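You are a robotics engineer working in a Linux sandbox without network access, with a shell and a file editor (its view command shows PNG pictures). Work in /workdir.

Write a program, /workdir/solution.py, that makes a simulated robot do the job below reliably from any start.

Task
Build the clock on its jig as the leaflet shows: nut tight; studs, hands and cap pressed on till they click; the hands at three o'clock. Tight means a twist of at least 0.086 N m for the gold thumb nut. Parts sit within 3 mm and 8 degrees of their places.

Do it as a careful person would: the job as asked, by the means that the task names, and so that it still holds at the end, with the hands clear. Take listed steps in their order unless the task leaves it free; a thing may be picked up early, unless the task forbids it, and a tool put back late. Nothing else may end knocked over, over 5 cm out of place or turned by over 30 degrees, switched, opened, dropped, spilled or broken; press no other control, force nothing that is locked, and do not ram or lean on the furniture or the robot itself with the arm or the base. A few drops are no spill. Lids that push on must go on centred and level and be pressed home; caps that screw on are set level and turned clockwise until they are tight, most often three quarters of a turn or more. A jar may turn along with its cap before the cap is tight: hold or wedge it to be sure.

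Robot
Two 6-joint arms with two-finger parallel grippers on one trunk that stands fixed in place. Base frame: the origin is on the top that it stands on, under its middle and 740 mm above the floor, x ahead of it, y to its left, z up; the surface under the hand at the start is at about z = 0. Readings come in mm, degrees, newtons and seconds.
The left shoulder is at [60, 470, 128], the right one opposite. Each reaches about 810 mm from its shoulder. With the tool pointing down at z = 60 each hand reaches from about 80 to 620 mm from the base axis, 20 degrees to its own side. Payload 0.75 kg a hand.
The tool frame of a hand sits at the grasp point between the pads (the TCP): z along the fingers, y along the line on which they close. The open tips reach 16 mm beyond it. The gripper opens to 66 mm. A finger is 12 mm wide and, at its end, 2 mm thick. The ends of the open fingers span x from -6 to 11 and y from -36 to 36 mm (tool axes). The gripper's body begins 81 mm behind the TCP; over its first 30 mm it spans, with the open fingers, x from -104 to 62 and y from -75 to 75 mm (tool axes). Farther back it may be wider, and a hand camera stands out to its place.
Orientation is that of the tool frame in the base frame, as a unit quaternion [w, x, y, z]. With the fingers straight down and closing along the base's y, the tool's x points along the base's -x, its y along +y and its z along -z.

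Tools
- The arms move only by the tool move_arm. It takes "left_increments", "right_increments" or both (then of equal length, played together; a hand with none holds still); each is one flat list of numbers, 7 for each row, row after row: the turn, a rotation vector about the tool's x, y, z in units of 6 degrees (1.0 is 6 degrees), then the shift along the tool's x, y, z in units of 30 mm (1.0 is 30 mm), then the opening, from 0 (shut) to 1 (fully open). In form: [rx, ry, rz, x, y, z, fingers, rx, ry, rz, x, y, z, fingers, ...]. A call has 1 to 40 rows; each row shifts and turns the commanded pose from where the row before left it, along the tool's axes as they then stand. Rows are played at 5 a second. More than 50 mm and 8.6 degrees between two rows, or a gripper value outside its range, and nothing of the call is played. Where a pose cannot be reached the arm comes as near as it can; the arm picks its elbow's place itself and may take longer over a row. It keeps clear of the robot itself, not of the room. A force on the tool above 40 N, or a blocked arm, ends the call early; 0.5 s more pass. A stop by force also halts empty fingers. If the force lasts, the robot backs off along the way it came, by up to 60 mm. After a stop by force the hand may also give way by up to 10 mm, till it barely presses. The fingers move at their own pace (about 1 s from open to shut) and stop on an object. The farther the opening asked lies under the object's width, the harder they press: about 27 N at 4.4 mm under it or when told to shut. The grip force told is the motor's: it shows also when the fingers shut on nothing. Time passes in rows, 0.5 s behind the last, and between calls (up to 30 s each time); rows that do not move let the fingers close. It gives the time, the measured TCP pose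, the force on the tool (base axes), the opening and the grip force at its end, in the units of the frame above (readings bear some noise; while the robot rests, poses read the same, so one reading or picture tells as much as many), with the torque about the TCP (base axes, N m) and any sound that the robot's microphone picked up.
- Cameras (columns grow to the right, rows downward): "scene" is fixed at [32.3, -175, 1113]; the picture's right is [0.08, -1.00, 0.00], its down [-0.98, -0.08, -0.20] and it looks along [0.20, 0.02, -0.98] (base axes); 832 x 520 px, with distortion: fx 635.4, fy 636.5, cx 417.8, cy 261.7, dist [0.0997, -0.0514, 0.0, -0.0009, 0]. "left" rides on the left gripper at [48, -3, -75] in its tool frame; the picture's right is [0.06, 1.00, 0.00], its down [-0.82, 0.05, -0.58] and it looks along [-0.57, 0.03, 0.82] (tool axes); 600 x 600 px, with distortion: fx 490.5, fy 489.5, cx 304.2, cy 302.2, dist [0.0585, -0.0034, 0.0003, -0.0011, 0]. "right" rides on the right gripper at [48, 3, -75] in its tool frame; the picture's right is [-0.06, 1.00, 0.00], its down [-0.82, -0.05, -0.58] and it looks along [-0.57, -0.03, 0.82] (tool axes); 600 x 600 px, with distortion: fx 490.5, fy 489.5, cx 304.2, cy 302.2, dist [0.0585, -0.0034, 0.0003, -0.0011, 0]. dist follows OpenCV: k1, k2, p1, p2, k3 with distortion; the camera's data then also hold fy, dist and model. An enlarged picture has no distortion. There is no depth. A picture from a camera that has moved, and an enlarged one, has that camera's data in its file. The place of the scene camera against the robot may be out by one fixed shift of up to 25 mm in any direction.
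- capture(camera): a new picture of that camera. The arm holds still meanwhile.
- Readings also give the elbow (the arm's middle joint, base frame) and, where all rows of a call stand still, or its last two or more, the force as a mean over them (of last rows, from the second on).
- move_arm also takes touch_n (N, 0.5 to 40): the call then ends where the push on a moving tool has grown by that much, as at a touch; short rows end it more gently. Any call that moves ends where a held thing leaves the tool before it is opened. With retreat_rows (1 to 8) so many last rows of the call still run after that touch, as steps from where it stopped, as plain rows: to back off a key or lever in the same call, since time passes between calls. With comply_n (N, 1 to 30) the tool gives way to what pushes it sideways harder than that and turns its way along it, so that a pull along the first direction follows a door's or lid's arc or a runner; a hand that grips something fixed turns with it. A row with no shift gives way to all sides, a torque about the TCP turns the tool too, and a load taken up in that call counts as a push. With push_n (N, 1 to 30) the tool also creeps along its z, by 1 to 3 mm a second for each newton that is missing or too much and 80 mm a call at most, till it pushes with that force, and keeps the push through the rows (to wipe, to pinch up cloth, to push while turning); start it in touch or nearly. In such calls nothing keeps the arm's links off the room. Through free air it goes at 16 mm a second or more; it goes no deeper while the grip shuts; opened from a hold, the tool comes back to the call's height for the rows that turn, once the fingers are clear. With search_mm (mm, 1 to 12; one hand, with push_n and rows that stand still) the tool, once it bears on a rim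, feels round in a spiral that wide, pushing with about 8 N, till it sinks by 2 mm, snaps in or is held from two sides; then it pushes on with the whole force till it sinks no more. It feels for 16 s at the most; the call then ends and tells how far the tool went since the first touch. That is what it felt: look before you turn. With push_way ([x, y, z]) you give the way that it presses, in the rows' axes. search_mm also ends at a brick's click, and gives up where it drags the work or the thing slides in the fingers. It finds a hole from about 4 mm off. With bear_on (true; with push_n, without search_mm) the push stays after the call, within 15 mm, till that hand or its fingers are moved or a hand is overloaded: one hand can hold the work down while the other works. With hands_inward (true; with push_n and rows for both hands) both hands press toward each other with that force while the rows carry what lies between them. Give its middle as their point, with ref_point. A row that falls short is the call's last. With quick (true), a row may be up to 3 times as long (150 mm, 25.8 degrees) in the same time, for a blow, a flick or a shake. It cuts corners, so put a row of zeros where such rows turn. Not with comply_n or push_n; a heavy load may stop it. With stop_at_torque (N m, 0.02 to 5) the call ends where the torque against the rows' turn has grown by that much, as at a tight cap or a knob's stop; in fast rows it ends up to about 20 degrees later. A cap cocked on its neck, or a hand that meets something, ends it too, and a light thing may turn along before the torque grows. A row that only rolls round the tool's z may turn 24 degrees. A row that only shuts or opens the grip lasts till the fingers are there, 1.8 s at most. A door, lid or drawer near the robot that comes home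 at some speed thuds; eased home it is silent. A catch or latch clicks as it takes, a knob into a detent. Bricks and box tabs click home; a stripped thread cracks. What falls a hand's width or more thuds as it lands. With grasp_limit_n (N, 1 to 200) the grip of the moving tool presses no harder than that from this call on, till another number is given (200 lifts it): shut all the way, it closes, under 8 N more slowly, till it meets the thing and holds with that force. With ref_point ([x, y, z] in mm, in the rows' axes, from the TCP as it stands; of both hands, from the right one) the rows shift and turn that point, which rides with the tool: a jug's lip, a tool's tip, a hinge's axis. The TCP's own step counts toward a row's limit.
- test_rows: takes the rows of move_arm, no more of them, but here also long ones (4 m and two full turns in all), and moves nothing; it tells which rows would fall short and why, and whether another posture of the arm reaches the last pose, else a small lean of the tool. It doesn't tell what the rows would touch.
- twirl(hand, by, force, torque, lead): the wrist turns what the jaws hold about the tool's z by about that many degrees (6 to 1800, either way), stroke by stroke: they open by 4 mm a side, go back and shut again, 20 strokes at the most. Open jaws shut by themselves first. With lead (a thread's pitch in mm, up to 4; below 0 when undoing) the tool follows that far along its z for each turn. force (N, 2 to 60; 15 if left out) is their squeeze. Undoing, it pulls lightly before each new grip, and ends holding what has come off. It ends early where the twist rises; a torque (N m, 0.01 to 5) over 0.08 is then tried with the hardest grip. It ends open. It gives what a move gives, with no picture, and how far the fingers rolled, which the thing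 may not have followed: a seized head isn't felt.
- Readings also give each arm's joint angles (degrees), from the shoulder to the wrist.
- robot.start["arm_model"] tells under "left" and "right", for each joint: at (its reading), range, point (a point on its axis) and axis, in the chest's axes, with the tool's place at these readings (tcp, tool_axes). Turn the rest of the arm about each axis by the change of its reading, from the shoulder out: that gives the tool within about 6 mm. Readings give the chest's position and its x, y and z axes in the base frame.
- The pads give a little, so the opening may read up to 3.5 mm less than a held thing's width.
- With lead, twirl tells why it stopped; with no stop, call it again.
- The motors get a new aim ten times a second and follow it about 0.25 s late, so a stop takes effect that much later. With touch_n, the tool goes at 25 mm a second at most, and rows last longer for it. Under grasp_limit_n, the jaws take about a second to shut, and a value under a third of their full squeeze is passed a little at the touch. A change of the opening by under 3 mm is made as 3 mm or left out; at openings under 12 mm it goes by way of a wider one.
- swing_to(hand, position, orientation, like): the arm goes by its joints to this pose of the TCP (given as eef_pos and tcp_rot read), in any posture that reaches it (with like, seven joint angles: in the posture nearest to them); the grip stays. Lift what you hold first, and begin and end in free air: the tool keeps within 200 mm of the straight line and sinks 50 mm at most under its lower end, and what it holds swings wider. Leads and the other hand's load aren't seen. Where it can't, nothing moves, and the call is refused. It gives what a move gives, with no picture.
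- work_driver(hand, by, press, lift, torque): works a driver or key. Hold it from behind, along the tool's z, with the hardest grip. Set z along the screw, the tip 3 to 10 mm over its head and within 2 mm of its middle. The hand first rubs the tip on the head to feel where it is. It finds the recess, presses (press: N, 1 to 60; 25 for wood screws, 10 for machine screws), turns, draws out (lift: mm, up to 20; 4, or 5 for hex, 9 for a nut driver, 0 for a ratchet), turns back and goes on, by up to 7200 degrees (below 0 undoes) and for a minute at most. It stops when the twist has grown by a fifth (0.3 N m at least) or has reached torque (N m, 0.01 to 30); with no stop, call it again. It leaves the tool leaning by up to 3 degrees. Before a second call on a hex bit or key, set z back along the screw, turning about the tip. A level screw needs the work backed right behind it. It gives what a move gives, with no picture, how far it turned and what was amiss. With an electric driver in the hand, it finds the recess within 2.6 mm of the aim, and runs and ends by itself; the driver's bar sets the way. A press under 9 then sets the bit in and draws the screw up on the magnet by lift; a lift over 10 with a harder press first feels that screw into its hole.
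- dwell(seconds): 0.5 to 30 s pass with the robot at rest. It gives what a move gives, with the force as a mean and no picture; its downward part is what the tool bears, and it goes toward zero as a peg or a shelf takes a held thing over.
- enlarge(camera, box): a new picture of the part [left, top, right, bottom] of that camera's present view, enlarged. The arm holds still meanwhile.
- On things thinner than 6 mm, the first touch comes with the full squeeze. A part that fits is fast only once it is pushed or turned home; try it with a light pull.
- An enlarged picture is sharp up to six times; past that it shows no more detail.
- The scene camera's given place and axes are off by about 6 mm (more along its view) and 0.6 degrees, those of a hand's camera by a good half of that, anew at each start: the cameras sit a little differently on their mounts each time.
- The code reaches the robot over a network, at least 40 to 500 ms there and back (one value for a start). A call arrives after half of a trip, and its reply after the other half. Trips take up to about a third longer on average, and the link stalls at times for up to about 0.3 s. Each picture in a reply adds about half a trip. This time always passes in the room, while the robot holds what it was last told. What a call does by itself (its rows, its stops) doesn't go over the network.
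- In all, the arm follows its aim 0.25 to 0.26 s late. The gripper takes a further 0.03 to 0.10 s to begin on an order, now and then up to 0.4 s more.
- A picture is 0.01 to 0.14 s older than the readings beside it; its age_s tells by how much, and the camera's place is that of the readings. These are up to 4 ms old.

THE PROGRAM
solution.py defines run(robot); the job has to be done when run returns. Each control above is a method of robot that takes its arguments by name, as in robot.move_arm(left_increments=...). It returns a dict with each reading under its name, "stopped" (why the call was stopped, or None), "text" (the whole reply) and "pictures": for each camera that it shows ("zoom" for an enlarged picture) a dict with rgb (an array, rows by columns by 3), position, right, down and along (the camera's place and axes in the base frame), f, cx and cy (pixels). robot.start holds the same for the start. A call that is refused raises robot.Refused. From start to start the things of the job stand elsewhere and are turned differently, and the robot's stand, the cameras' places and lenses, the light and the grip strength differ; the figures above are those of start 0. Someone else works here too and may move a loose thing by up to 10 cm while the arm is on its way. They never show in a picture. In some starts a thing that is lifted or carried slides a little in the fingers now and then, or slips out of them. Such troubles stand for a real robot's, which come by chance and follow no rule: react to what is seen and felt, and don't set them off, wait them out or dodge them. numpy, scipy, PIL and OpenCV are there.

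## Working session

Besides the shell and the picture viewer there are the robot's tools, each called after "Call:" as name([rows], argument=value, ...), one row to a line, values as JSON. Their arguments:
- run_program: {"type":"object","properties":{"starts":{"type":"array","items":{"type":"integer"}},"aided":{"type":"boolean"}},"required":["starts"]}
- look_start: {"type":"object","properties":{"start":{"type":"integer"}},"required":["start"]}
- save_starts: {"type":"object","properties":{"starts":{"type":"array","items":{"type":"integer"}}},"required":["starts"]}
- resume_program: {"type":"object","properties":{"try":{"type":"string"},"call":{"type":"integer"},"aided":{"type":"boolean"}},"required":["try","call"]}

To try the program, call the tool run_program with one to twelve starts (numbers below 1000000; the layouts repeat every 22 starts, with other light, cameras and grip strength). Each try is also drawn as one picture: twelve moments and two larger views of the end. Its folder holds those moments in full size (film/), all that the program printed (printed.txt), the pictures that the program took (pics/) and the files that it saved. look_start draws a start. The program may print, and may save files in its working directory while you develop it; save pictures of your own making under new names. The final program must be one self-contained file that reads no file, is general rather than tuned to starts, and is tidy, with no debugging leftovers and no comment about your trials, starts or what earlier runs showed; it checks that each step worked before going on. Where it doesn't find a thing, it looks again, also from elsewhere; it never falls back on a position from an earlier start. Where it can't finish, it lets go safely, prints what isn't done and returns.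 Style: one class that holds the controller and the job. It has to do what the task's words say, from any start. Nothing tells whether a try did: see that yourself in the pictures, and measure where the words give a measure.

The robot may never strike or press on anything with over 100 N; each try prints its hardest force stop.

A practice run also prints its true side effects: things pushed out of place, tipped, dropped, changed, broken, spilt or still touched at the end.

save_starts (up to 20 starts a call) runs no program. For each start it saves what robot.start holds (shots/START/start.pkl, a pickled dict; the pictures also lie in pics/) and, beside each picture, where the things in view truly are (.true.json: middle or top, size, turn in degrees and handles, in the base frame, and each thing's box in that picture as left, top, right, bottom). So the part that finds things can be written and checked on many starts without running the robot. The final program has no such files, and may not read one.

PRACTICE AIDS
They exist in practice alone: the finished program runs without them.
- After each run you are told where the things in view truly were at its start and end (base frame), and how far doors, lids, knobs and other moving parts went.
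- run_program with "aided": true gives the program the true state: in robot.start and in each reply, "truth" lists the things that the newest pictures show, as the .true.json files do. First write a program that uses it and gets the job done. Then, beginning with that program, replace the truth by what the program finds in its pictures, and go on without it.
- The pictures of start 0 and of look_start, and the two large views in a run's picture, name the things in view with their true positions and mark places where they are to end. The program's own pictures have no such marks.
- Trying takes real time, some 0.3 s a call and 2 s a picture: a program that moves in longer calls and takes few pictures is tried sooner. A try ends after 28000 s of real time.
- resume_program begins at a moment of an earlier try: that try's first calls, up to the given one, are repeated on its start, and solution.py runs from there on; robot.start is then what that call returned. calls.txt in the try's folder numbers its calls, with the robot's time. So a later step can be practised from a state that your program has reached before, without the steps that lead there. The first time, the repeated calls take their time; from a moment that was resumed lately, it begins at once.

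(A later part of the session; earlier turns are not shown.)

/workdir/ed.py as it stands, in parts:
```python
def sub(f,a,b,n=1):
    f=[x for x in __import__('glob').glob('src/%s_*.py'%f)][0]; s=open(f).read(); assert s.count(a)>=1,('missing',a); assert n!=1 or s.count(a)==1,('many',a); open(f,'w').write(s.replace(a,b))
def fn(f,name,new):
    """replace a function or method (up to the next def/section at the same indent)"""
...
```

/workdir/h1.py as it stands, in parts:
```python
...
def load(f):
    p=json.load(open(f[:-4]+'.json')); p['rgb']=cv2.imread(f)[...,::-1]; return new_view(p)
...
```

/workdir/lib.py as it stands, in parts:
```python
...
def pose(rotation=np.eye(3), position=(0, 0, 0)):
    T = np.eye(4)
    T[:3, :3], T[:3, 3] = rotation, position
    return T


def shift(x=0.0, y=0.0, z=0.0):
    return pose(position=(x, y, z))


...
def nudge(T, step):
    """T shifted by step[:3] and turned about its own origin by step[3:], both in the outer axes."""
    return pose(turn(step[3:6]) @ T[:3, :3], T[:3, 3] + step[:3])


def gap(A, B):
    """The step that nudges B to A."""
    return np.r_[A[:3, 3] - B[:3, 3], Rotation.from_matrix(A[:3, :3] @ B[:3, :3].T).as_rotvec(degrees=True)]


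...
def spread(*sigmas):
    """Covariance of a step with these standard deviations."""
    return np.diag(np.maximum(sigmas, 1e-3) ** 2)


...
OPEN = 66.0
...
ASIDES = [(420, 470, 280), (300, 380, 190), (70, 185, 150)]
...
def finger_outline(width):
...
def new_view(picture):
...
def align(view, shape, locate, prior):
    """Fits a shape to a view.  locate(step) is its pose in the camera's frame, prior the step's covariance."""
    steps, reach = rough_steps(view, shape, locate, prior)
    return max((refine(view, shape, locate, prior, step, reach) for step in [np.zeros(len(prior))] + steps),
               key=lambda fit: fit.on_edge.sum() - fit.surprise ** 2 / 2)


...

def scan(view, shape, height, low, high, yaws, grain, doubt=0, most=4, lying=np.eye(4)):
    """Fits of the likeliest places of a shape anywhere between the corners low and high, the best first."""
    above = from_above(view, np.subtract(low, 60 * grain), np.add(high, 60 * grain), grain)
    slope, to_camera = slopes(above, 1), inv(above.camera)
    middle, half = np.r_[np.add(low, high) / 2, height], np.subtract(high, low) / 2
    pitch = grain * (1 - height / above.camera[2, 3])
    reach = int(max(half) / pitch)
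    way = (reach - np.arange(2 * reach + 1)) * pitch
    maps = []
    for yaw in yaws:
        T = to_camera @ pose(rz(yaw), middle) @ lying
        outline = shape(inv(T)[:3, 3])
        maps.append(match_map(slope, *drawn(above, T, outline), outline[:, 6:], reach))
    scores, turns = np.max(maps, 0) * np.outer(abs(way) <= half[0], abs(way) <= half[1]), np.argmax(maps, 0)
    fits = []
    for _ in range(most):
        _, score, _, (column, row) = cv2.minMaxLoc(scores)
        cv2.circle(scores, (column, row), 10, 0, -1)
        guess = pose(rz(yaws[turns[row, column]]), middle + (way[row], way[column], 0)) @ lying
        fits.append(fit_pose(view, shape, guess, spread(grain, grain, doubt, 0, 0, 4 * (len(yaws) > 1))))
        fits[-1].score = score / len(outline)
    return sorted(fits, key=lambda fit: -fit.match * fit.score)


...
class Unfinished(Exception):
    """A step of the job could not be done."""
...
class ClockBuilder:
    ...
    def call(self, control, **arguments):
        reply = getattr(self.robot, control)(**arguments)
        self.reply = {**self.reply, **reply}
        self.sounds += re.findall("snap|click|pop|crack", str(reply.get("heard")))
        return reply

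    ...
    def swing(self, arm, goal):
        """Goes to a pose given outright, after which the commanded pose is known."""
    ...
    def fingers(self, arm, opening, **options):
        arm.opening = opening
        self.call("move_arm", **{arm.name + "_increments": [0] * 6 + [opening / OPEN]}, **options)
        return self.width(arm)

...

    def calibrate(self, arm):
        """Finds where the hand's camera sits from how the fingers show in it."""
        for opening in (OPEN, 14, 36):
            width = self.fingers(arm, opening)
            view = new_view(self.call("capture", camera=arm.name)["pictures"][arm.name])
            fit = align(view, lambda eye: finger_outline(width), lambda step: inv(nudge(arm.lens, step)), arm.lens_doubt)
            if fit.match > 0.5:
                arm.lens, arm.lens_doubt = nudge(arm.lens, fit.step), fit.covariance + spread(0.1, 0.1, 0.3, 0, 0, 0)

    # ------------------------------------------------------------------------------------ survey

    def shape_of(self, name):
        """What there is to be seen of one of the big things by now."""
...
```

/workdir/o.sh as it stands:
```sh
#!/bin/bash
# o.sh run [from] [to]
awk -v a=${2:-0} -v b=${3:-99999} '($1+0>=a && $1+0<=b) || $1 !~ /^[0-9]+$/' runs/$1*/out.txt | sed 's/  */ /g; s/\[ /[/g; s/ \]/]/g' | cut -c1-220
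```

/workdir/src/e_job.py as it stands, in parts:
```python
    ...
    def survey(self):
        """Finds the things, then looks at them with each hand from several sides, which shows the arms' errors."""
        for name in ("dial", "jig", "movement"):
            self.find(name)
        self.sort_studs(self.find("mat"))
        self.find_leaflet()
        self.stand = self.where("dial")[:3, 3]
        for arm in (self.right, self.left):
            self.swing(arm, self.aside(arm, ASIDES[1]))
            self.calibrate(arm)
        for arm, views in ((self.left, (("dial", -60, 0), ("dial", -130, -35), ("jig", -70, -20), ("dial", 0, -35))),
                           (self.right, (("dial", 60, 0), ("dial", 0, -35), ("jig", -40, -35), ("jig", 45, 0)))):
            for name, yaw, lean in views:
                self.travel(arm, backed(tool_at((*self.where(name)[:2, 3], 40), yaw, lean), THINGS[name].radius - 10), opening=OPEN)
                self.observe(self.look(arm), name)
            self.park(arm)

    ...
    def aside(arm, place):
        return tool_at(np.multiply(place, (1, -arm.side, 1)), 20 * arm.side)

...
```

View /workdir/v/a.png

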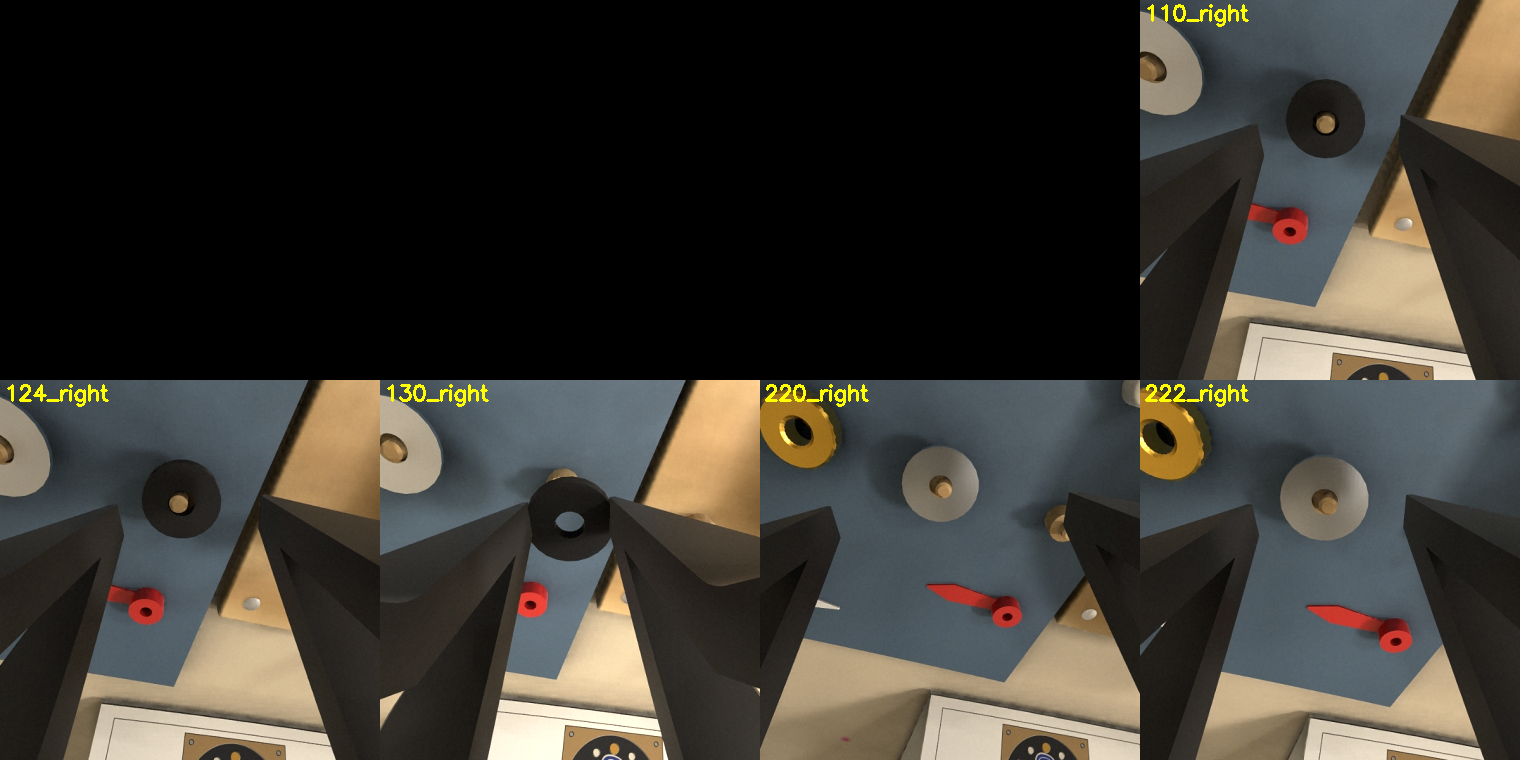

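Call:
run_program(starts=[164,160], aided=true)

```text
start 164: the program ran to its end; ended at 508 s after 271 calls; force stops 0; side effects: none; picture: runs/052_start164/film.png
truly, at the start (base frame, mm): clock movement middle [408.0, 87.0, 30.0], turned 7.0 degrees; poured dial middle [241.0, 14.0, 43.0], turned -66.0 degrees; rubber washer middle [335.0, -316.0, 22.0], turned 88.0 degrees; steel washer middle [333.0, -370.0, 21.0], turned 88.0 degrees; gold thumb nut middle [331.0, -422.0, 16.0], turned 88.0 degrees; gold stud middle [231.0, -457.0, 14.0], turned 88.0 degrees; gold stud middle [279.0, -410.0, 14.0], turned 88.0 degrees; gold stud middle [188.0, -359.0, 14.0], turned 88.0 degrees; gold stud middle [187.0, -407.0, 14.0], turned 88.0 degrees; pearl stud middle [190.0, -311.0, 14.0], turned 88.0 degrees; pearl stud middle [234.0, -361.0, 14.0], turned 88.0 degrees; pearl stud middle [185.0, -455.0, 14.0], turned 88.0 degrees; pearl stud middle [282.0, -314.0, 14.0], turned 88.0 degrees; pearl stud middle [233.0, -409.0, 14.0], turned 88.0 degrees; pearl stud middle [277.0, -458.0, 14.0], turned 88.0 degrees; pearl stud middle [280.0, -362.0, 14.0], turned 88.0 degrees
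truly, at the end (base frame, mm): clock movement middle [311.0, -184.0, 56.0], turned -90.0 degrees; poured dial middle [297.0, -184.0, 49.0], turned -90.0 degrees; steel washer middle [332.0, -367.0, 21.0], turned 89.0 degrees; gold thumb nut middle [330.0, -419.0, 16.0], turned 88.0 degrees; gold stud middle [231.0, -454.0, 14.0], turned 89.0 degrees; gold stud middle [278.0, -407.0, 14.0], turned 89.0 degrees; gold stud middle [187.0, -357.0, 14.0], turned 88.0 degrees; gold stud middle [186.0, -405.0, 14.0], turned 89.0 degrees; pearl stud middle [188.0, -309.0, 14.0], turned 88.0 degrees; pearl stud middle [233.0, -358.0, 14.0], turned 89.0 degrees; pearl stud middle [185.0, -453.0, 14.0], turned 89.0 degrees; pearl stud middle [281.0, -311.0, 14.0], turned 89.0 degrees; pearl stud middle [232.0, -406.0, 14.0], turned 89.0 degrees; pearl stud middle [277.0, -455.0, 14.0], turned 89.0 degrees; pearl stud middle [279.0, -359.0, 14.0], turned 88.0 degrees; pearl stud middle [235.0, -310.0, 14.0], turned 88.0 degrees
rubber washer: the fingers missed it
steel washer: the fingers missed it
steel washer: the fingers missed it
steel washer: the fingers missed it
steel washer: the fingers missed it
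steel washer: the fingers missed it
steel washer: the fingers missed it
Stopped: the steel washer could not be fitted. Not done: steel washer, nut, gold stud, pearl stud, hour hand, minute hand, cap.

start 160: the program ran to its end; ended at 536 s after 306 calls; force stops 0; side effects: none; picture: runs/052_start160/film.png
truly, at the start (base frame, mm): clock movement middle [434.0, 100.0, 30.0], turned 31.0 degrees; poured dial middle [197.0, 11.0, 43.0], turned -86.0 degrees; rubber washer middle [354.0, -340.0, 22.0], turned 84.0 degrees; steel washer middle [348.0, -394.0, 21.0], turned 84.0 degrees; gold thumb nut middle [342.0, -446.0, 16.0], turned 84.0 degrees; gold stud middle [240.0, -472.0, 14.0], turned 84.0 degrees; gold stud middle [291.0, -430.0, 14.0], turned 84.0 degrees; gold stud middle [205.0, -372.0, 14.0], turned 84.0 degrees; gold stud middle [199.0, -419.0, 14.0], turned 84.0 degrees; pearl stud middle [210.0, -324.0, 14.0], turned 84.0 degrees; pearl stud middle [250.0, -377.0, 14.0], turned 84.0 degrees; pearl stud middle [194.0, -467.0, 14.0], turned 84.0 degrees; pearl stud middle [301.0, -334.0, 14.0], turned 84.0 degrees; pearl stud middle [245.0, -425.0, 14.0], turned 84.0 degrees; pearl stud middle [285.0, -477.0, 14.0], turned 84.0 degrees; pearl stud middle [296.0, -382.0, 14.0], turned 84.0 degrees
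truly, at the end (base frame, mm): clock movement middle [311.0, -185.0, 57.0], turned -91.0 degrees; poured dial middle [298.0, -185.0, 49.0], turned -91.0 degrees; rubber washer middle [298.0, -185.0, 44.0], turned 115.0 degrees; steel washer middle [298.0, -185.0, 53.0], turned 115.0 degrees; gold thumb nut middle [298.0, -185.0, 59.0], turned 99.0 degrees; gold stud middle [240.0, -472.0, 14.0], turned 84.0 degrees; gold stud middle [291.0, -430.0, 14.0], turned 84.0 degrees; gold stud middle [205.0, -372.0, 14.0], turned 84.0 degrees; gold stud middle [199.0, -419.0, 14.0], turned 84.0 degrees; pearl stud middle [210.0, -324.0, 14.0], turned 84.0 degrees; pearl stud middle [250.0, -377.0, 14.0], turned 84.0 degrees; pearl stud middle [194.0, -467.0, 14.0], turned 84.0 degrees; pearl stud middle [301.0, -334.0, 14.0], turned 84.0 degrees; pearl stud middle [245.0, -425.0, 14.0], turned 84.0 degrees; pearl stud middle [296.0, -382.0, 14.0], turned 84.0 degrees; pearl stud middle [256.0, -329.0, 14.0], turned 84.0 degrees
KeyError('stop') ['attempt']
```

```bash
cd /workdir && grep " lens " runs/052_start164/out.txt runs/052_start160/out.txt | cut -c1-170; ./o.sh 052_start164 8 125 | grep -v "TRUE\|sinks\|MARK" | cut -c1-150 | grep -v " l n\|see left" | head -120
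```

```text
runs/052_start164/out.txt:16 lens right [ 40.64   4.61 -72.04 -27.36 -28.12  90.38] m0.45 [-0.5  -1.72 -0.41 -0.44  0.48 -0.33]
runs/052_start164/out.txt:23 lens left [ 44.78  -2.15 -77.75 -28.2  -26.27  83.25] m0.96 [ 0.03 -0.05 -0.13 -0.01  0.   -0.02]
runs/052_start160/out.txt:16 lens right [ 49.34   4.85 -78.9  -26.86 -28.52  90.05] m0.97 [-0.01  0.09  0.    0.03  0.01  0.03]
runs/052_start160/out.txt:23 lens left [ 45.13  -2.38 -75.7  -28.27 -26.23  83.45] m0.97 [-0.07 -0.07  0.14 -0.02 -0.01 -0.03]
8 see scene mat True m0.72 n762 s1.3 [-0.8 0.6 -3.4 -0. 0.2 0.] [291.9 -375.8 0.] y-2.3 t0.0
11 fingers 66.0 -> 65.9 0.0
13 fingers 14 -> 14.4 0.1
15 fingers 36 -> 36.4 0.1
16 lens right [40.64 4.61 -72.04 -27.36 -28.12 90.38] m0.45 [-0.5 -1.72 -0.41 -0.44 0.48 -0.33]
18 fingers 66.0 -> 65.9 0.1
20 fingers 14 -> 14.4 0.1
22 fingers 36 -> 36.4 0.1
23 lens left [44.78 -2.15 -77.75 -28.2 -26.27 83.25] m0.96 [0.03 -0.05 -0.13 -0.01 0. -0.02]
39 72s travel/survey r n12 tips [231.2 2.1 140.] err [-0.2 -1.1 5.] 0.5 F [-1 -1 0] w 65.9
40 see right dial True m0.90 n477 s1.7 [-0.3 7.4 -2.3 -2.1 -2.1 -0.4] [239. 19.9 40.] y24.2 t0.0
41 75s travel/survey r n1 tips [230.8 -1.5 134.5] err [-0.2 -0.7 -0.1] 0.1 F [-3 -6 -4] w 65.9
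43 79s travel/survey r n11 tips [167. 19.1 106.3] err [-1.7 -0.9 -0.4] 0.3 F [-1 16 0] w 65.9
44 see right dial True m0.83 n522 s2.2 [4.6 3.1 -5.8 -0.6 2.2 0.8] [237.1 19.3 40.] y24.2 t0.0
45 82s travel/survey r n7 tips [228.5 -122.9 117.5] err [-0.1 0.5 -2.2] 0.2 F [2 10 -1] w 65.9
46 see right jig True m0.87 n163 s0.9 [1.5 1.6 1.1 -0.1 -0.1 -0.] [296.8 -180.1 -0.] y0.1 t0.0
47 86s travel/survey r n14 tips [279. -197.8 155.2] err [0. 0.4 -0.1] 0.3 F [4 7 1] w 65.9
48 see right jig True m0.92 n142 s0.9 [0. -1.4 -0.7 0.2 -0.2 -0.1] [296.6 -180. 0.] y0.1 t0.0
49 89s travel/park r n10 tips [419.7 -470.6 278.5] err [-0.1 -0.7 -1.5] 0.3 F [-5 0 -4] w 65.9
49 plan right 70 -35 21.5
50 94s travel/take_movement r n16 tips [388.4 27.2 80.3] err [-0.7 0.3 -0.2] 0.1 F [1 2 4] w 65.9
51 see right movement True m0.90 n120 s1.0 [0.9 -0.6 -1.8 0.5 0.2 0.] [408.3 79.9 -0.7] y97.4 t0.0
52 96s take_movement/seat_movement r n4 tips [403.4 67.4 45.1] err [-0.7 -0.5 -0.1] 0.2 F [-7 -12 0] w 65.9
53 see right movement True m0.79 n107 s1.3 [0.4 -0.4 -1.1 0.3 0. 0.] [408.2 79.8 -0.2] y97.4 t0.0
54 98s take_movement/seat_movement r n4 tips [407.2 78.5 30.] err [-0.3 0.4 -0.1] 0.3 F [-9 -12 -1] w 29.9
55 see right movement True m0.77 n98 s1.1 [0.3 -0.1 -0.4 0.1 -0.1 -0.] [408.1 79.8 -0.1] y97.3 t0.0
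56 99s take_movement/seat_movement r n2 tips [408.4 81.1 25.5] err [-0.3 -0.2 0.1] 0.3 F [-7 -12 3] w 29.9
57 fingers 0 -> 6.1 33.1
58 102s take_movement/seat_movement r n2 tips [407.9 82.2 46.3] err [-0.7 -0.2 -0.1] 0.3 F [1 1 -7] w 6.1
59 load m0.35 [-0.5 0.5 0.5 0.7 -0.7 0.6] m0.35 [-0.5 0.5 0.5 0.7 -0.7 0.6] -48 
60 120s travel/seat_movement r n19 tips [297.2 -183.1 80.8] err [-1.3 -0.8 -1.7] 0.4 F [0 2 4] w 6.1
61 load m0.23 [-0.2 1.1 0.6 0.5 -0.7 -1.3] m0.23 [-0.2 1.1 0.6 0.5 -0.7 -1.3] -48 
61 see right jig True m0.62 n10 s0.3 [0.8 0.1 -0.1 0. 0.1 0.] [296.4 -180. 0.] y0.1 t0.0
62 137s bring/lower r n5 tips [297.9 -181.6 65.6] err [-0.9 -0.4 -0.9] 0.3 F [0 2 4] w 6.1
63 load m0.24 [-0.1 0.9 0.6 2.1 -0.4 0.9] m0.24 [-0.1 0.9 0.6 2.1 -0.4 0.9] -48 
63 see right jig True m0.94 n17 s0.2 [0.1 0. 0. -0. -0. 0.] [296.4 -180. 0.] y0.1 t0.0
64 150s bring/lower r n1 tips [297.8 -181.9 61.9] err [-1.1 -0.8 -1.6] 0.2 F [-1 0 3] w 6.1
65 151s bring/lower r n1 tips [298.5 -181.1 60.8] err [-0.4 -0.1 -0.1] 0.2 F [-3 -7 2] w 6.1
66 152s bring/<lambda> r n2 tips [299.2 -179.7 58.8] err [0.3 1.3 1.] 0.3 F [-1 1 6] w 6.1
66 off [0.4 1.5 6.4] 0 0
67 153s bring/<lambda> r n2 tips [299.8 -179.6 58.6] err [0.8 1.4 2.9] 0.5 F [-1 2 10] w 6.1
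67 off [1.1 1.6 6.2] 0 0
68 154s bring/<lambda> r n2 tips [300.5 -179.3 58.3] err [1.4 1.6 4.6] 0.7 F [-3 -2 11] w 6.1
68 off [1.8 1.9 5.9] 0 1
69 155s bring/lower r n3 tips [299.2 -179.9 64.9] err [0.4 1. -0.4] 0.3 F [1 0 -7] w 6.1
70 load m0.22 [0.3 0.8 0. 0.7 0.1 -0.7] m0.22 [0.3 0.8 0. 0.7 0.1 -0.7] -48 
70 see right jig True m0.88 n17 s0.1 [-0. 0. -0. 0. -0. 0.] [296.4 -180. 0.] y0.1 t0.0
71 168s bring/lower r n1 tips [299.2 -179.3 62.8] err [0.2 1.6 0.5] 0.4 F [0 1 4] w 6.1
72 169s bring/lower r n2 tips [299.5 -180.3 59.8] err [0.7 0.7 -0.] 0.2 F [-2 -2 2] w 6.1
73 170s bring/<lambda> r n2 tips [299.5 -180.3 58.6] err [0.7 0.7 1.9] 0.2 F [0 3 5] w 6.1
73 off [0.5 0.8 6.2] 1 0
74 172s bring/<lambda> r n2 tips [300. -180.1 58.3] err [1. 0.9 3.6] 0.4 F [-1 2 11] w 6.1
74 off [1.3 1.1 5.9] 1 1
75 173s bring/<lambda> r n2 tips [300.2 -180. 58.2] err [1.1 1. 2.9] 0.7 F [1 5 9] w 6.1
75 off [1.6 1.2 5.7] 1 0
76 174s bring/<lambda> r n2 tips [300.1 -180.4 57.8] err [1.1 0.6 4.6] 0.7 F [0 3 12] w 6.1
76 off [1.6 0.8 5.4] 1 1
77 180s feel/<lambda> r n29 tips [298. -180.9 57.8] err [0.3 1.8 4.4] 0.8 F [1 3 3] w 6.1
77 off [-0.8 0.1 5.4] 1 2
78 182s bring/lower r n3 tips [298.1 -181.4 64.6] err [-0.7 -0.3 -0.3] 0.3 F [0 0 -7] w 6.1
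79 load m0.29 [-0.2 0.1 -0.1 0.1 -0.2 0.] m0.29 [-0.2 0.1 -0.1 0.1 -0.2 0.] -48 
79 see right jig True m0.88 n17 s0.5 [0. 0.4 0. -0. -0. -0.] [296.4 -180. 0.] y0.1 t0.0
80 197s bring/lower r n1 tips [298. -180.8 61.4] err [-0.8 0.2 -0.4] 0.2 F [0 2 4] w 6.1
81 198s bring/lower r n1 tips [298.5 -180.7 60.1] err [-0.3 0.3 0.8] 0.1 F [-1 2 6] w 6.1
82 199s bring/<lambda> r n2 tips [300.2 -180.5 58.5] err [1.2 0.6 1.4] 0.4 F [-2 1 8] w 6.1
82 off [1.5 0.6 6.] 2 0
83 200s bring/<lambda> r n2 tips [300.2 -180.5 58.3] err [1.1 0.6 2.8] 0.7 F [-2 2 12] w 6.1
83 off [1.7 0.6 5.9] 2 0
84 201s bring/<lambda> r n2 tips [300.4 -180.4 58.3] err [1.4 0.6 4.9] 0.7 F [-2 1 15] w 6.1
84 off [1.9 0.7 5.9] 2 1
85 208s feel/<lambda> r n29 tips [300. -181.4 58.4] err [2.3 1.4 4.5] 0.7 F [2 5 4] w 6.1
85 off [1.1 -0.4 5.9] 2 2
86 209s bring/lower r n3 tips [299.3 -181.8 65.8] err [0.1 -1.3 0.5] 0.2 F [1 0 -7] w 6.1
87 load m0.21 [-0.1 0.9 0.1 1.2 0.1 -0.1] m0.21 [-0.1 0.9 0.1 1.2 0.1 -0.1] -48 
87 see right jig True m0.94 n17 s0.4 [-0.3 -0.2 0. 0. -0. -0.] [296.4 -180. 0.] y0.1 t0.0
88 224s bring/lower r n2 tips [300.3 -179. 65.2] err [0.8 1.3 2.9] 0.6 F [0 1 3] w 6.1
89 225s bring/lower r n2 tips [298.5 -182. 58.8] err [-0.8 -1.4 -1.1] 0.1 F [0 0 5] w 6.1
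90 226s bring/lower r n3 tips [298.9 -180.9 64.7] err [-0.4 -0.4 -0.7] 0.3 F [0 1 -8] w 6.1
91 227s bring/lower r n1 tips [299.5 -180.7 61.6] err [0.2 -0.2 -0.8] 0.2 F [0 2 3] w 6.1
92 228s bring/lower r n1 tips [299.6 -181.4 58.9] err [0.4 -0.7 -1.1] 0.5 F [0 0 4] w 6.1
93 229s bring/lower r n3 tips [299.7 -180.5 64.4] err [0.5 0. -1.] 0.3 F [0 1 -7] w 6.1
94 230s bring/lower r n1 tips [299.7 -179.4 62.] err [0.3 1. -0.3] 0.3 F [0 1 3] w 6.1
95 231s bring/lower r n1 tips [299.1 -180.9 59.8] err [-0.2 -0.4 -0.1] 0.1 F [0 1 4] w 6.1
96 232s bring/<lambda> r n2 tips [300.1 -180. 58.4] err [0.6 0.5 1.6] 0.5 F [0 1 6] w 6.1
96 off [1.4 1.2 6.] 3 0
97 233s bring/<lambda> r n2 tips [300.3 -180.2 58.1] err [0.8 0.3 2.7] 0.5 F [-1 0 8] w 6.1
97 off [1.6 1. 5.7] 3 0
98 234s bring/<lambda> r n2 tips [300.9 -179.9 58.] err [1.4 0.5 4.6] 0.8 F [-2 -3 12] w 6.1
98 off [2.4 1.2 5.5] 3 1
99 240s feel/<lambda> r n29 tips [298.2 -181.4 55.9] err [0.2 0.9 2.3] 0.4 F [-1 0 0] w 5.8
99 off [-0.7 -0.5 3.5] 3 2
100 242s bring/<lambda> r n2 tips [298.8 -181.4 55.5] err [-0.4 -0.9 2.6] 0.3 F [-4 -2 11] w 5.8
100 off [-0. -0.5 3.1] 3 0
101 242s bring/<lambda> r n2 tips [298.7 -182.2 52.7] err [-0.6 -1.6 1.7] 0.5 F [-3 0 9] w 6.1
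101 off [-0.2 -1.4 0.2] 3 1
102 243s release/seat_movement r n1 tips [298.6 -182.2 52.6] err [-0.1 -0. -0.1] 0.0 F [-1 -1 0] w 6.1
103 fingers 30 -> 29.9 0.1
104 246s seat_movement/attempt r n5 tips [253.7 -157.4 103.2] err [-0.2 1.1 0.7] 0.4 F [1 1 -7] w 65.9
105 see right jig True m0.87 n123 s1.0 [1.6 0.7 -0.9 0.1 0.1 0.] [296.3 -180.1 0.] y0.1 t0.0
105 see right movement True m0.85 n123 s0.6 [0.5 -0.9 -1. 0.7 0. 0.3] [296.1 -179.6 25.5] y0.0 t0.7
106 252s travel/park r n16 tips [419.9 -472. 280.2] err [-0.4 -2. -0.6] 0.5 F [-7 0 -7] w 65.9
107 see scene jig True m0.88 n235 s1.8 [0.6 -0.2 3.7 0.2 -0. -0.] [296.8 -180.7 0.] y0.1 t0.0
108 see scene movement True m0.84 n135 s3.7 [-0.2 0.1 -8.3 0.2 0.3 -0.] [296.3 -180. 24.7] y-0.0 t0.5
108 NEST [-0.04 0.29 -1.25 0.39 0.27 -0.06]
108 plan rubber washer [24.5 0. 19. 51.]
109 255s travel/take r n10 tips [333.9 -312.7 50.2] err [1.3 -0.2 -0.4] 0.4 F [2 0 5] w 65.9
110 see right mat True m0.87 n141 s0.8 [-0.5 0.3 1.1 -0.1 -0.1 -0.1] [300.5 -383.3 -0.] y-2.0 t0.0
110 part m1.00 [-0. 0. -0. -0. 0. 0.]
111 258s take/fit_part r n4 tips [332.7 -313.6 31.2] err [-0.4 -1.1 -1.2] 0.2 F [1 2 5] w 40.0
112 see right mat True m0.86 n116 s0.6 [-0.1 0.1 0.2 -0.1 -0. -0.] [300.5 -383.3 -0.] y-2.0 t0.0
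112 part m1.00 [-0. -0. -0. -0. 0. 0.]
113 260s take/fit_part r n3 tips [332.7 -312.7 23.9] err [-0.4 -0.3 0.4] 0.2 F [1 1 4] w 40.0
114 261s take/fit_part r n2 tips [332.8 -312.5 18.5] err [-0.2 -0.1 0.] 0.2 F [0 0 4] w 40.0
115 fingers 0 -> 5.0 32.9
116 fingers 40.0 -> 40.3 0.0
116 MISHAP rubber washer the fingers missed it
118 268s travel/park r n12 tips [420.3 -470.6 279.] err [-0.2 -0.5 -0.8] 0.4 F [-6 0 -7] w 40.3
119 see scene dial True m0.94 n598 s0.6 [0.1 0.1 -1.7 -0.1 0. 0.] [238.1 18.4 40.] y24.2 t0.0
120 see scene jig True m0.88 n235 s1.7 [0.8 -0.2 4.6 0.2 0.1 -0.] [296.3 -180.4 0.] y0.1 t0.0
121 see scene mat True m0.87 n808 s1.5 [-1.7 0. -2. -0.1 0.1 -0.2] [300.3 -382.2 -0.] y-1.9 t0.0
```

```bash
cd /workdir && ls shots | wc -l; ls shots | tr '\n' ' '; grep -n "def new_arm" -A16 lib.py; grep -n "def finger_outline" -B22 -A20 lib.py; sed -n '/^def align/,/^def fit_pose/p' lib.py; grep -h " lens " runs/0[34]*/out.txt | grep -o "m0\.[0-9]*\|m1\.00" | sort | uniq -c | tr '\n' ' '
```

```text
22
0 1 10 11 12 13 14 15 16 17 18 19 2 20 21 3 4 5 6 7 8 9 731:    def new_arm(self, name, side):
732-        arm = SimpleNamespace(name=name, side=side, opening=OPEN, lag=np.zeros((2, 6)), adrift=False, load=None)
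733-        arm.command = self.reading(arm)
734-        arm.lens = inv(arm.command) @ new_view(self.reply["pictures"][name]).camera
735-        arm.lens_doubt = spread(3, 3, 3.5, 0.45, 0.45, 0.45)
736-        return arm
737-
738-    # ---------------------------------------------------------------------------------- readings
739-
740-    def call(self, control, **arguments):
741-        reply = getattr(self.robot, control)(**arguments)
742-        self.reply = {**self.reply, **reply}
743-        self.sounds += re.findall("snap|click|pop|crack", str(reply.get("heard")))
744-        return reply
745-
746-    def reading(self, arm):
747-        w, x, y, z = self.reply[arm.name + "_tcp_rot"]
349-    return np.vstack(sides)
350-
351-
352-def not_behind(outline, eye, centre, radius):
353-    """The points of an outline that a level disc doesn't hide."""
354-    points = outline[:, :3]
355-    part = (centre[2] - points[:, 2]) / (eye[2] - points[:, 2])
356-    crossing = points + part[:, None] * (eye - points)
357-    return outline[(part < 0) | (norm((crossing - centre)[:, :2], axis=1) > radius)]
358-
359-
360-def covered(shape, discs):
361-    """A shape without what level discs, each given by its centre and radius, hide of it."""
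362-    def rest(eye):
363-        outline = shape(eye)
364-        for centre, radius in discs:
365-            outline = not_behind(outline, eye, centre, radius)
366-        return outline
367-
368-    return rest
369-
370-
371:def finger_outline(width):
372-    parts = []
373-    for side in (1, -1):
374-        mirror = np.array([1, side, 1])
375-        outer, near, far = (np.array([x, width / 2 + y, TIP]) for x, y in ((5, 1.86), (5, -0.1), (-5, -0.1)))
376-        back, flank = np.array([0.198, 0.444, -1]), np.array([-0.363, 0.102, -1])
377-        for a, b, count in ((outer + 28 * back, outer + back, 24), (near - (1, 0, 0), far + (1, 0, 0), 10),
378-                            (far + flank, far + 40 * flank, 24)):
379-            parts.append(line(a * mirror, b * mirror, count, side * DARK))
380-    return np.vstack(parts)
381-
382-
383-def finger_corners(width, side, backs=(0, 62)):
384-    return np.array([(x + slope * back, side * (width / 2 + y + rise * back), TIP - back) for back in backs
385-                     for x, slope in ((5.5, 0.198), (-5.5, -0.363)) for y, rise in ((-0.1, 0.102), (1.9, 0.444))])
386-
387-
388-def lowest(T, width):
389-    """Height of the lowest point of the fingers."""
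390-    return min(apply(T, finger_corners(width, side))[:, 2].min() for side in (1, -1))
391-
def align(view, shape, locate, prior):
    """Fits a shape to a view.  locate(step) is its pose in the camera's frame, prior the step's covariance."""
    steps, reach = rough_steps(view, shape, locate, prior)
    return max((refine(view, shape, locate, prior, step, reach) for step in [np.zeros(len(prior))] + steps),
               key=lambda fit: fit.on_edge.sum() - fit.surprise ** 2 / 2)


def fit_pose(view, shape, guess, prior):
      1 m0.23       1 m0.65       1 m0.85       2 m0.86       1 m0.87       1 m0.88       4 m0.90      17 m0.91      10 m0.92      20 m0.93      14 m0.94      11 m0.95      14 m0.96      52 m0.97      24 m0.98      16 m0.99      15 m1.00 
```

```bash
cd /workdir && sed -n '/^def slopes/,/^def align/p' lib.py; grep " lens " runs/0[34]*/out.txt | grep "m0.23\|m0.65\|m0.8[56]" | cut -c1-150; grep -h " lens " runs/0[345]*/out.txt | sed 's/[][]/ /g' | awk '{print $3,$4,$5,$6,$7,$8,$9}' | sort -u | python3 -c "
import sys,numpy as np
np.set_printoptions(precision=2,suppress=True)
r=[l.split() for l in sys.stdin]
for a in ('left','right'):
    x=np.array([v[1:] for v in r if v[0]==a],float); print(a,len(x),x.mean(0),x.std(0),x.min(0),x.max(0))"
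```

```text
def slopes(view, stride):
    """The colour gradients of a view at a coarser grain, evened out in strength."""
    image = cv2.GaussianBlur(view.image, (0, 0), 0.6 * stride)[::stride, ::stride]
    slope = np.concatenate([cv2.Sobel(image, -1, 1, 0), cv2.Sobel(image, -1, 0, 1)], 2) / 8
    slope /= np.sqrt((slope ** 2).sum(2, keepdims=True) / 3 + 16)
    return (slope * (view.hidden[::stride, ::stride, None] == 0)).astype(np.float32)


def match_map(slope, at, normals, colours, reach):
    """How well an outline matches at every shift of up to reach pixels."""
    at = np.round(at).astype(int)
    use = (at >= -reach).all(1) & (at < np.array(slope.shape[1::-1]) + reach).all(1)
    if not use.any():
        return np.zeros((2 * reach + 1, 2 * reach + 1), np.float32)
    at, weights = at[use], (normals[use, :, None] * colours[use, None]).reshape(-1, 8)
    low, high = at.min(0), at.max(0) + 1
    stamp = np.zeros((high[1] - low[1], high[0] - low[0], 8), np.float32)
    np.add.at(stamp, (at[:, 1] - low[1], at[:, 0] - low[0]), weights)
    area = np.zeros((stamp.shape[0] + 2 * reach, stamp.shape[1] + 2 * reach, 8), np.float32)
    first = np.maximum(low - reach, 0)
    piece = slope[first[1]:high[1] + reach, first[0]:high[0] + reach]
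    x, y = first - low + reach
    area[y:y + piece.shape[0], x:x + piece.shape[1]] = piece
    return sum(cv2.matchTemplate(area[..., k:k + 4].copy(), stamp[..., k:k + 4].copy(), cv2.TM_CCORR) for k in (0, 4))


def rough_steps(view, shape, locate, prior, most=3):
    """The likeliest steps within the prior, by a search over shifts and the main other changes of the outline."""
    zero = np.zeros(len(prior))
    outline = shape(inv(locate(zero))[:3, 3])
    seen = in_sight(view, drawn(view, locate(zero), outline)[0])
    if seen.sum() < 8 or not outline[:, 6:].any():
        return [], 8
    root = np.linalg.cholesky(prior)
    rates = pixel_rates(view, locate, zero, outline[seen]) @ root
    common = rates.mean(0)
    reach = 3 * np.linalg.svd(common)[1][0]
    if reach < 5:
        return [], 5
    to_step = np.linalg.pinv(common, 1e-3)
    rest = (rates @ (np.eye(len(prior)) - to_step @ common)).reshape(-1, len(prior)) / np.sqrt(seen.sum())
    _, sizes, modes = np.linalg.svd(rest, full_matrices=False)
    stride = 3 if reach > 40 else 2
    slope, reach = slopes(view, stride), int(min(reach, 150) / stride) + 1
    counts = [min(int(size / stride * 1.5 + 0.3), limit) for size, limit in zip(sizes, (4, 2, 1))]
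    found = []
    for amounts in itertools.product(*(np.arange(-n, n + 1) * 2.5 / (n + 0.5) for n in counts)):
        step = np.array(amounts) @ modes[:3]
        scores = match_map(slope, *(a / b for a, b in zip(drawn(view, locate(root @ step), outline), (stride, 1))),
                           outline[:, 6:], reach)
        _, score, _, where = cv2.minMaxLoc(scores)
        found.append((score, root @ (step + to_step @ (np.array(where) - reach) * stride)))
    found.sort(key=lambda entry: -entry[0])
    return [step for _, step in found[:most]], 2 * stride + 1


def edge_offsets(view, at, normals, colours, reach):
    """How far along its normal the nearest fitting edge lies from each point, and whether there is one."""
    pitch = max(0.5, reach / 12)
    way = np.arange(-reach - 2 * pitch, reach + 2.1 * pitch, pitch)
    across = at[:, None] + normals[:, None] * way[:, None]
    profile = sum(sample(view.image, across + side * normals[:, None, ::-1] * (1, -1)) for side in (-1.5, 0, 1.5)) / 3
    slope = (profile[:, 2:] - profile[:, :-2]) / (2 * pitch)
    strength = np.where(colours.any(1)[:, None], (slope * colours[:, None]).sum(2), np.sqrt((slope[..., :3] ** 2).mean(2)))
    before, here, after, way = strength[:, :-2], strength[:, 1:-1], strength[:, 2:], way[2:-2]
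    peaks = (here >= before) & (here > after) & (here > 1.8)
    best = np.argmax(peaks * np.sqrt(np.abs(here)) * np.exp(-0.5 * (way / reach) ** 2), 1)
    pick = np.arange(len(at)), best
    fine = 0.5 * (before - after)[pick] / np.minimum((before - 2 * here + after)[pick], -1e-6)
    return way[best] + pitch * np.clip(fine, -1, 1), peaks[pick]


def refine(view, shape, locate, prior, step, reach):
    """Draws the outline onto the nearest edges.  The share of its points that end on one is the fit's match."""
    stiffness = inv(prior)
    for reach in (reach, reach, 0.7 * reach, 3, 2.5, 2.5):
        outline = shape(inv(locate(step))[:3, 3])
        at, normals = drawn(view, locate(step), outline)
        seen = in_sight(view, at)
        offsets, found = edge_offsets(view, at, normals, outline[:, 6:], reach)
        rates = np.einsum("pi,pik->pk", normals, pixel_rates(view, locate, step, outline))
        change = np.zeros(len(step))
        for width in (reach, reach / 2, reach / 2.5):
            weights = (found & seen) / (1 + ((offsets - rates @ change) / width) ** 2) ** 2
            information = rates.T @ (rates * weights[:, None]) + stiffness
            change = np.linalg.solve(information, rates.T @ (weights * offsets) - stiffness @ step)
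        step = step + change
    on_edge = found & seen & (abs(offsets - rates @ change) < 1.2)
    return SimpleNamespace(step=step, covariance=inv(information), match=on_edge.sum() / max(seen.sum(), 16),
                           surprise=np.sqrt(step @ stiffness @ step), at=at[seen], on_edge=on_edge[seen])


def align(view, shape, locate, prior):
runs/030_start14/out.txt:22 lens left [ 41.56  -3.99 -79.21 -28.4  -26.51  83.42] m0.23 [ 0.16 -0.23  0.79 -0.06  0.06 -0.08]
runs/040_start78/out.txt:23 lens left [ 41.08  -1.42 -72.63 -28.35 -26.09  84.27] m0.65 [ 0.05 -1.13  0.05 -0.1   0.09 -0.12]
runs/041_start0/out.txt:16 lens right [ 47.51   3.63 -80.24 -26.69 -28.47  90.65] m0.85 [-0.04  0.01 -0.14 -0.01  0.04  0.02]
runs/042_start88/out.txt:16 lens right [ 44.29   5.5  -73.94 -26.65 -28.79  90.23] m0.86 [-0.01  0.04 -0.18  0.    0.02  0.02]
runs/043_start110/out.txt:16 lens right [ 43.82   4.1  -76.29 -26.71 -28.35  90.57] m0.86 [ 0.02  0.02 -0.23 -0.    0.02  0.01]
left 104 [ 44.87  -3.32 -75.18 -28.27 -26.28  83.5 ] [2.41 2.2  3.03 0.22 0.18 0.22] [ 37.46  -8.66 -81.52 -28.93 -26.73  83.1 ] [ 50.71   0.41 -68.97 -27.7  -25.85  84.27]
right 104 [ 44.5    3.4  -74.23 -26.72 -28.6   90.32] [2.24 2.08 3.37 0.21 0.2  0.22] [ 38.04  -1.4  -81.47 -27.36 -28.99  89.85] [ 49.34   8.05 -67.13 -26.24 -28.01  90.74]
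```

```bash
cd /workdir && cat > c1.py <<'E'
import glob,json,pickle,cv2,os,numpy as np
from lib import *
sets={}
for d in sorted(glob.glob('runs/0[345]*')):
    if not os.path.exists(d+'/log.pkl'): continue
    try: log,_=pickle.load(open(d+'/log.pkl','rb'))
    except Exception: continue
    if log[0][2]['time_s']>1 or len(log)<24: continue
    for arm in ('right','left'):
        fs=[f for f in sorted(glob.glob(f'{d}/pics/0*_{arm}.png')) if '000_' not in f][:3]
        caps=[i for i,(n,k,r) in enumerate(log) if n=='capture' and k['camera']==arm][:3]
        if len(fs)<3: continue
        s=log[0][2]; w,x,y,z=s[arm+'_tcp_rot']; R=pose(Rotation.from_quat([x,y,z,w]).as_matrix(),s[arm+'_eef_pos'])
        lens=inv(R)@new_view({**s['pictures'][arm],'rgb':np.zeros((9,9,3),'uint8')}).camera
        sets[d.split('start')[1],arm]=lens,[(log[i-1][2][arm+'_gripper_width'],log[i][2]['pictures'][arm],f) for i,f in zip(caps,fs)]
pickle.dump(sets,open('c1.pkl','wb')); print(len(sets))
E
python3 c1.py; cat > c2.py <<'E'
import pickle,cv2,numpy as np,time
from multiprocessing import Pool
from lib import *
np.set_printoptions(precision=2,suppress=True,linewidth=200); cv2.setNumThreads(1)
sets=pickle.load(open('c1.pkl','rb'))
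def shots_of(k): return [(w,new_view({**p,'rgb':cv2.imread(f)[...,::-1]})) for w,p,f in sets[k][1]]
def chain(lens,shots):
    doubt,m=spread(3,3,3.5,.45,.45,.45),[]
    for width,view in shots:
        fit=align(view,lambda eye:finger_outline(width),lambda step:inv(nudge(lens,step)),doubt)
        lens,doubt=nudge(lens,fit.step),fit.covariance+spread(.1,.1,.3,0,0,0); m.append(fit.match)
    return lens,m
def one(k):
    s=shots_of(k); out=[]
    for off in sorted(itertools.product((0,-4,4),repeat=3),key=norm)[:7]:
        lens,m=chain(shift(*off)@sets[k][0],s); out.append(np.r_[gap(lens,sets[k][0]),m])
    return np.array(out)
if __name__=='__main__':
    t=time.time(); r=np.array(Pool(6).map(one,list(sets))); print(time.time()-t); np.save('c2.npy',r)
    best=r[np.arange(len(r)),r[...,6:].sum(-1).argmax(1)]
    print('best: std',best[:,:6].std(0),'mean',best[:,:6].mean(0),'absmax',abs(best[:,:6]).max(0)); print(np.percentile(best[:,6:],[0,1,5,50],axis=0))
    dist=norm(r[...,:3]-best[:,None,:3],axis=2); mean=r[...,6:].mean(-1)
    print('good mean match',np.percentile(mean[dist<0.7],[0,1,5,50]),'bad',np.sort(mean[dist>1.2])[::-1][:12],(dist>1.2).mean())
    for k,a,b,d in zip(sets,r,best,dist):
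        if d[0]>0.7 or b[6:].mean()<0.85: print(k,'first',a[0],'best',b,(d<0.7).sum())
E
OMP_NUM_THREADS=1 python3 c2.py
```

```text
156
300.6401641368866
best: std [2.75 2.26 3.37 0.26 0.2  0.25] mean [-3.48 -0.01  0.02 -0.04  0.01 -0.03] absmax [12.61  6.1  10.28  0.63  0.56  0.66]
[[0.8  0.84 0.85]
 [0.84 0.85 0.86]
 [0.91 0.88 0.91]
 [0.96 0.96 0.97]]
good mean match [0.79 0.86 0.91 0.96] bad [0.61 0.58 0.57 0.5  0.46 0.45 0.44 0.43 0.42 0.42 0.42 0.41] 0.022893772893772892
('14', 'left') first [-5.77  0.05 -3.69 -0.01 -0.21 -0.07  0.54  0.06  0.22] best [-10.74  -3.16   7.26  -0.19   0.05  -0.08   0.98   0.98   0.97] 2
('78', 'left') first [-6.68  3.34  1.9  -0.16 -0.23  0.79  0.69  0.4   0.19] best [-8.56 -0.12  8.11 -0.3  -0.09 -0.18  1.    0.95  0.98] 2
('164', 'right') first [-7.32 -0.35  1.91 -0.61 -0.   -0.21  0.54  0.22  0.46] best [-9.78 -0.56  7.96  0.04 -0.02  0.21  0.96  0.89  0.9 ] 2
```

```bash
cd /workdir && grep -ln "def calibrate" src/*; grep -n "^TIP\|^OPEN" -B1 -A1 src/*.py; grep -n "calibrate" -B2 src/e_job.py; cat > e.py <<'E'
from ed import *
fn('d','calibrate','''    def calibrate(self, arm):
        """Finds where the hand's camera sits from how the fingers show in it."""
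        for place in ASIDES[1], ASIDES[0], ASIDES[2]:
            self.swing(arm, self.aside(arm, place))
            shots = [(self.fingers(arm, opening), new_view(self.call("capture", camera=arm.name)["pictures"][arm.name]))
                     for opening in (OPEN, 14, 36)]
            lens, match = fit_lens(arm.lens, shots)
            if match > 0.68:
                arm.lens = lens
                return
        raise Unfinished("the %s camera doesn't show the fingers well enough" % arm.name)
''')
sub('d','''        arm.lens_doubt = spread(3, 3, 3.5, 0.45, 0.45, 0.45)
''','')
sub('d','''arm.lens = inv(arm.command) @ new_view''','''arm.lens = shift(-FINGER_X) @ inv(arm.command) @ new_view''')
sub('c','''def scan(view''','''def fit_lens(guess, shots):
    """A hand camera's pose on its gripper, and its match, from views of the fingers at known openings."""
    fits = []
    for offset in sorted(itertools.product((0, -5, 5), repeat=3), key=norm):
        lens, prior, matches = shift(*offset) @ guess, spread(3, 3, 3.5, 0.45, 0.45, 0.45), []
        for width, view in shots:
            fit = align(view, lambda eye: finger_outline(width), lambda step: inv(nudge(lens, step)), prior)
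            lens, prior = nudge(lens, fit.step), fit.covariance + spread(0.1, 0.1, 0.3, 0, 0, 0)
            matches.append(fit.match)
        fits.append((lens, np.mean(matches)))
        if min(matches) > 0.8:
            break
    return max(fits, key=lambda entry: entry[1])


def scan(view''')
E
grep -n "lens" src/*.py | grep -v "^src/z" | cut -c1-170
```

```text
src/d_control.py
src/a_geometry.py-85-
src/a_geometry.py:86:TIP = 16.0              # the finger tips lie this far beyond the TCP
src/a_geometry.py:87:OPEN = 66.0
src/a_geometry.py-88-UPPER_ARM = np.array([59.55, 0, 300])
90-        for arm in (self.right, self.left):
91-            self.swing(arm, self.aside(arm, ASIDES[1]))
92:            self.calibrate(arm)
src/c_vision.py:11:        lens=np.array(picture.get("dist", np.zeros(5)), float), hidden=np.zeros(image.shape[:2], np.uint8))
src/c_vision.py:18:    k1, k2, p1, p2 = view.lens[:4]
src/c_vision.py:52:        centre=np.array([high[1] - eye[1], high[0] - eye[0]]) / grain, lens=np.zeros(5),
src/d_control.py:37:        arm.lens = inv(arm.command) @ new_view(self.reply["pictures"][name]).camera
src/d_control.py:38:        arm.lens_doubt = spread(3, 3, 3.5, 0.45, 0.45, 0.45)
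src/d_control.py:300:        reading, q, lens = self.reading(arm), self.angles(arm), arm.lens
src/d_control.py:302:                            lambda _, errors: nudge(reading, arm_error(q, arm.side, errors)) @ lens)
src/d_control.py:305:            hide(view, inv(lens), fingers, 1)
src/d_control.py:307:        hide(view, inv(lens), fingers)
src/d_control.py:318:        load, view.camera = arm.load, arm.lens
src/d_control.py:331:        hide(view, inv(arm.lens) @ load.pose, load.hulls)
src/d_control.py:370:            fit = align(view, lambda eye: finger_outline(width), lambda step: inv(nudge(arm.lens, step)), arm.lens_doubt)
src/d_control.py:372:                arm.lens, arm.lens_doubt = nudge(arm.lens, fit.step), fit.covariance + spread(0.1, 0.1, 0.3, 0, 0, 0)
src/e_job.py:219:                sight = arm.load.pose[:3, 3] - arm.lens[:3, 3]
```

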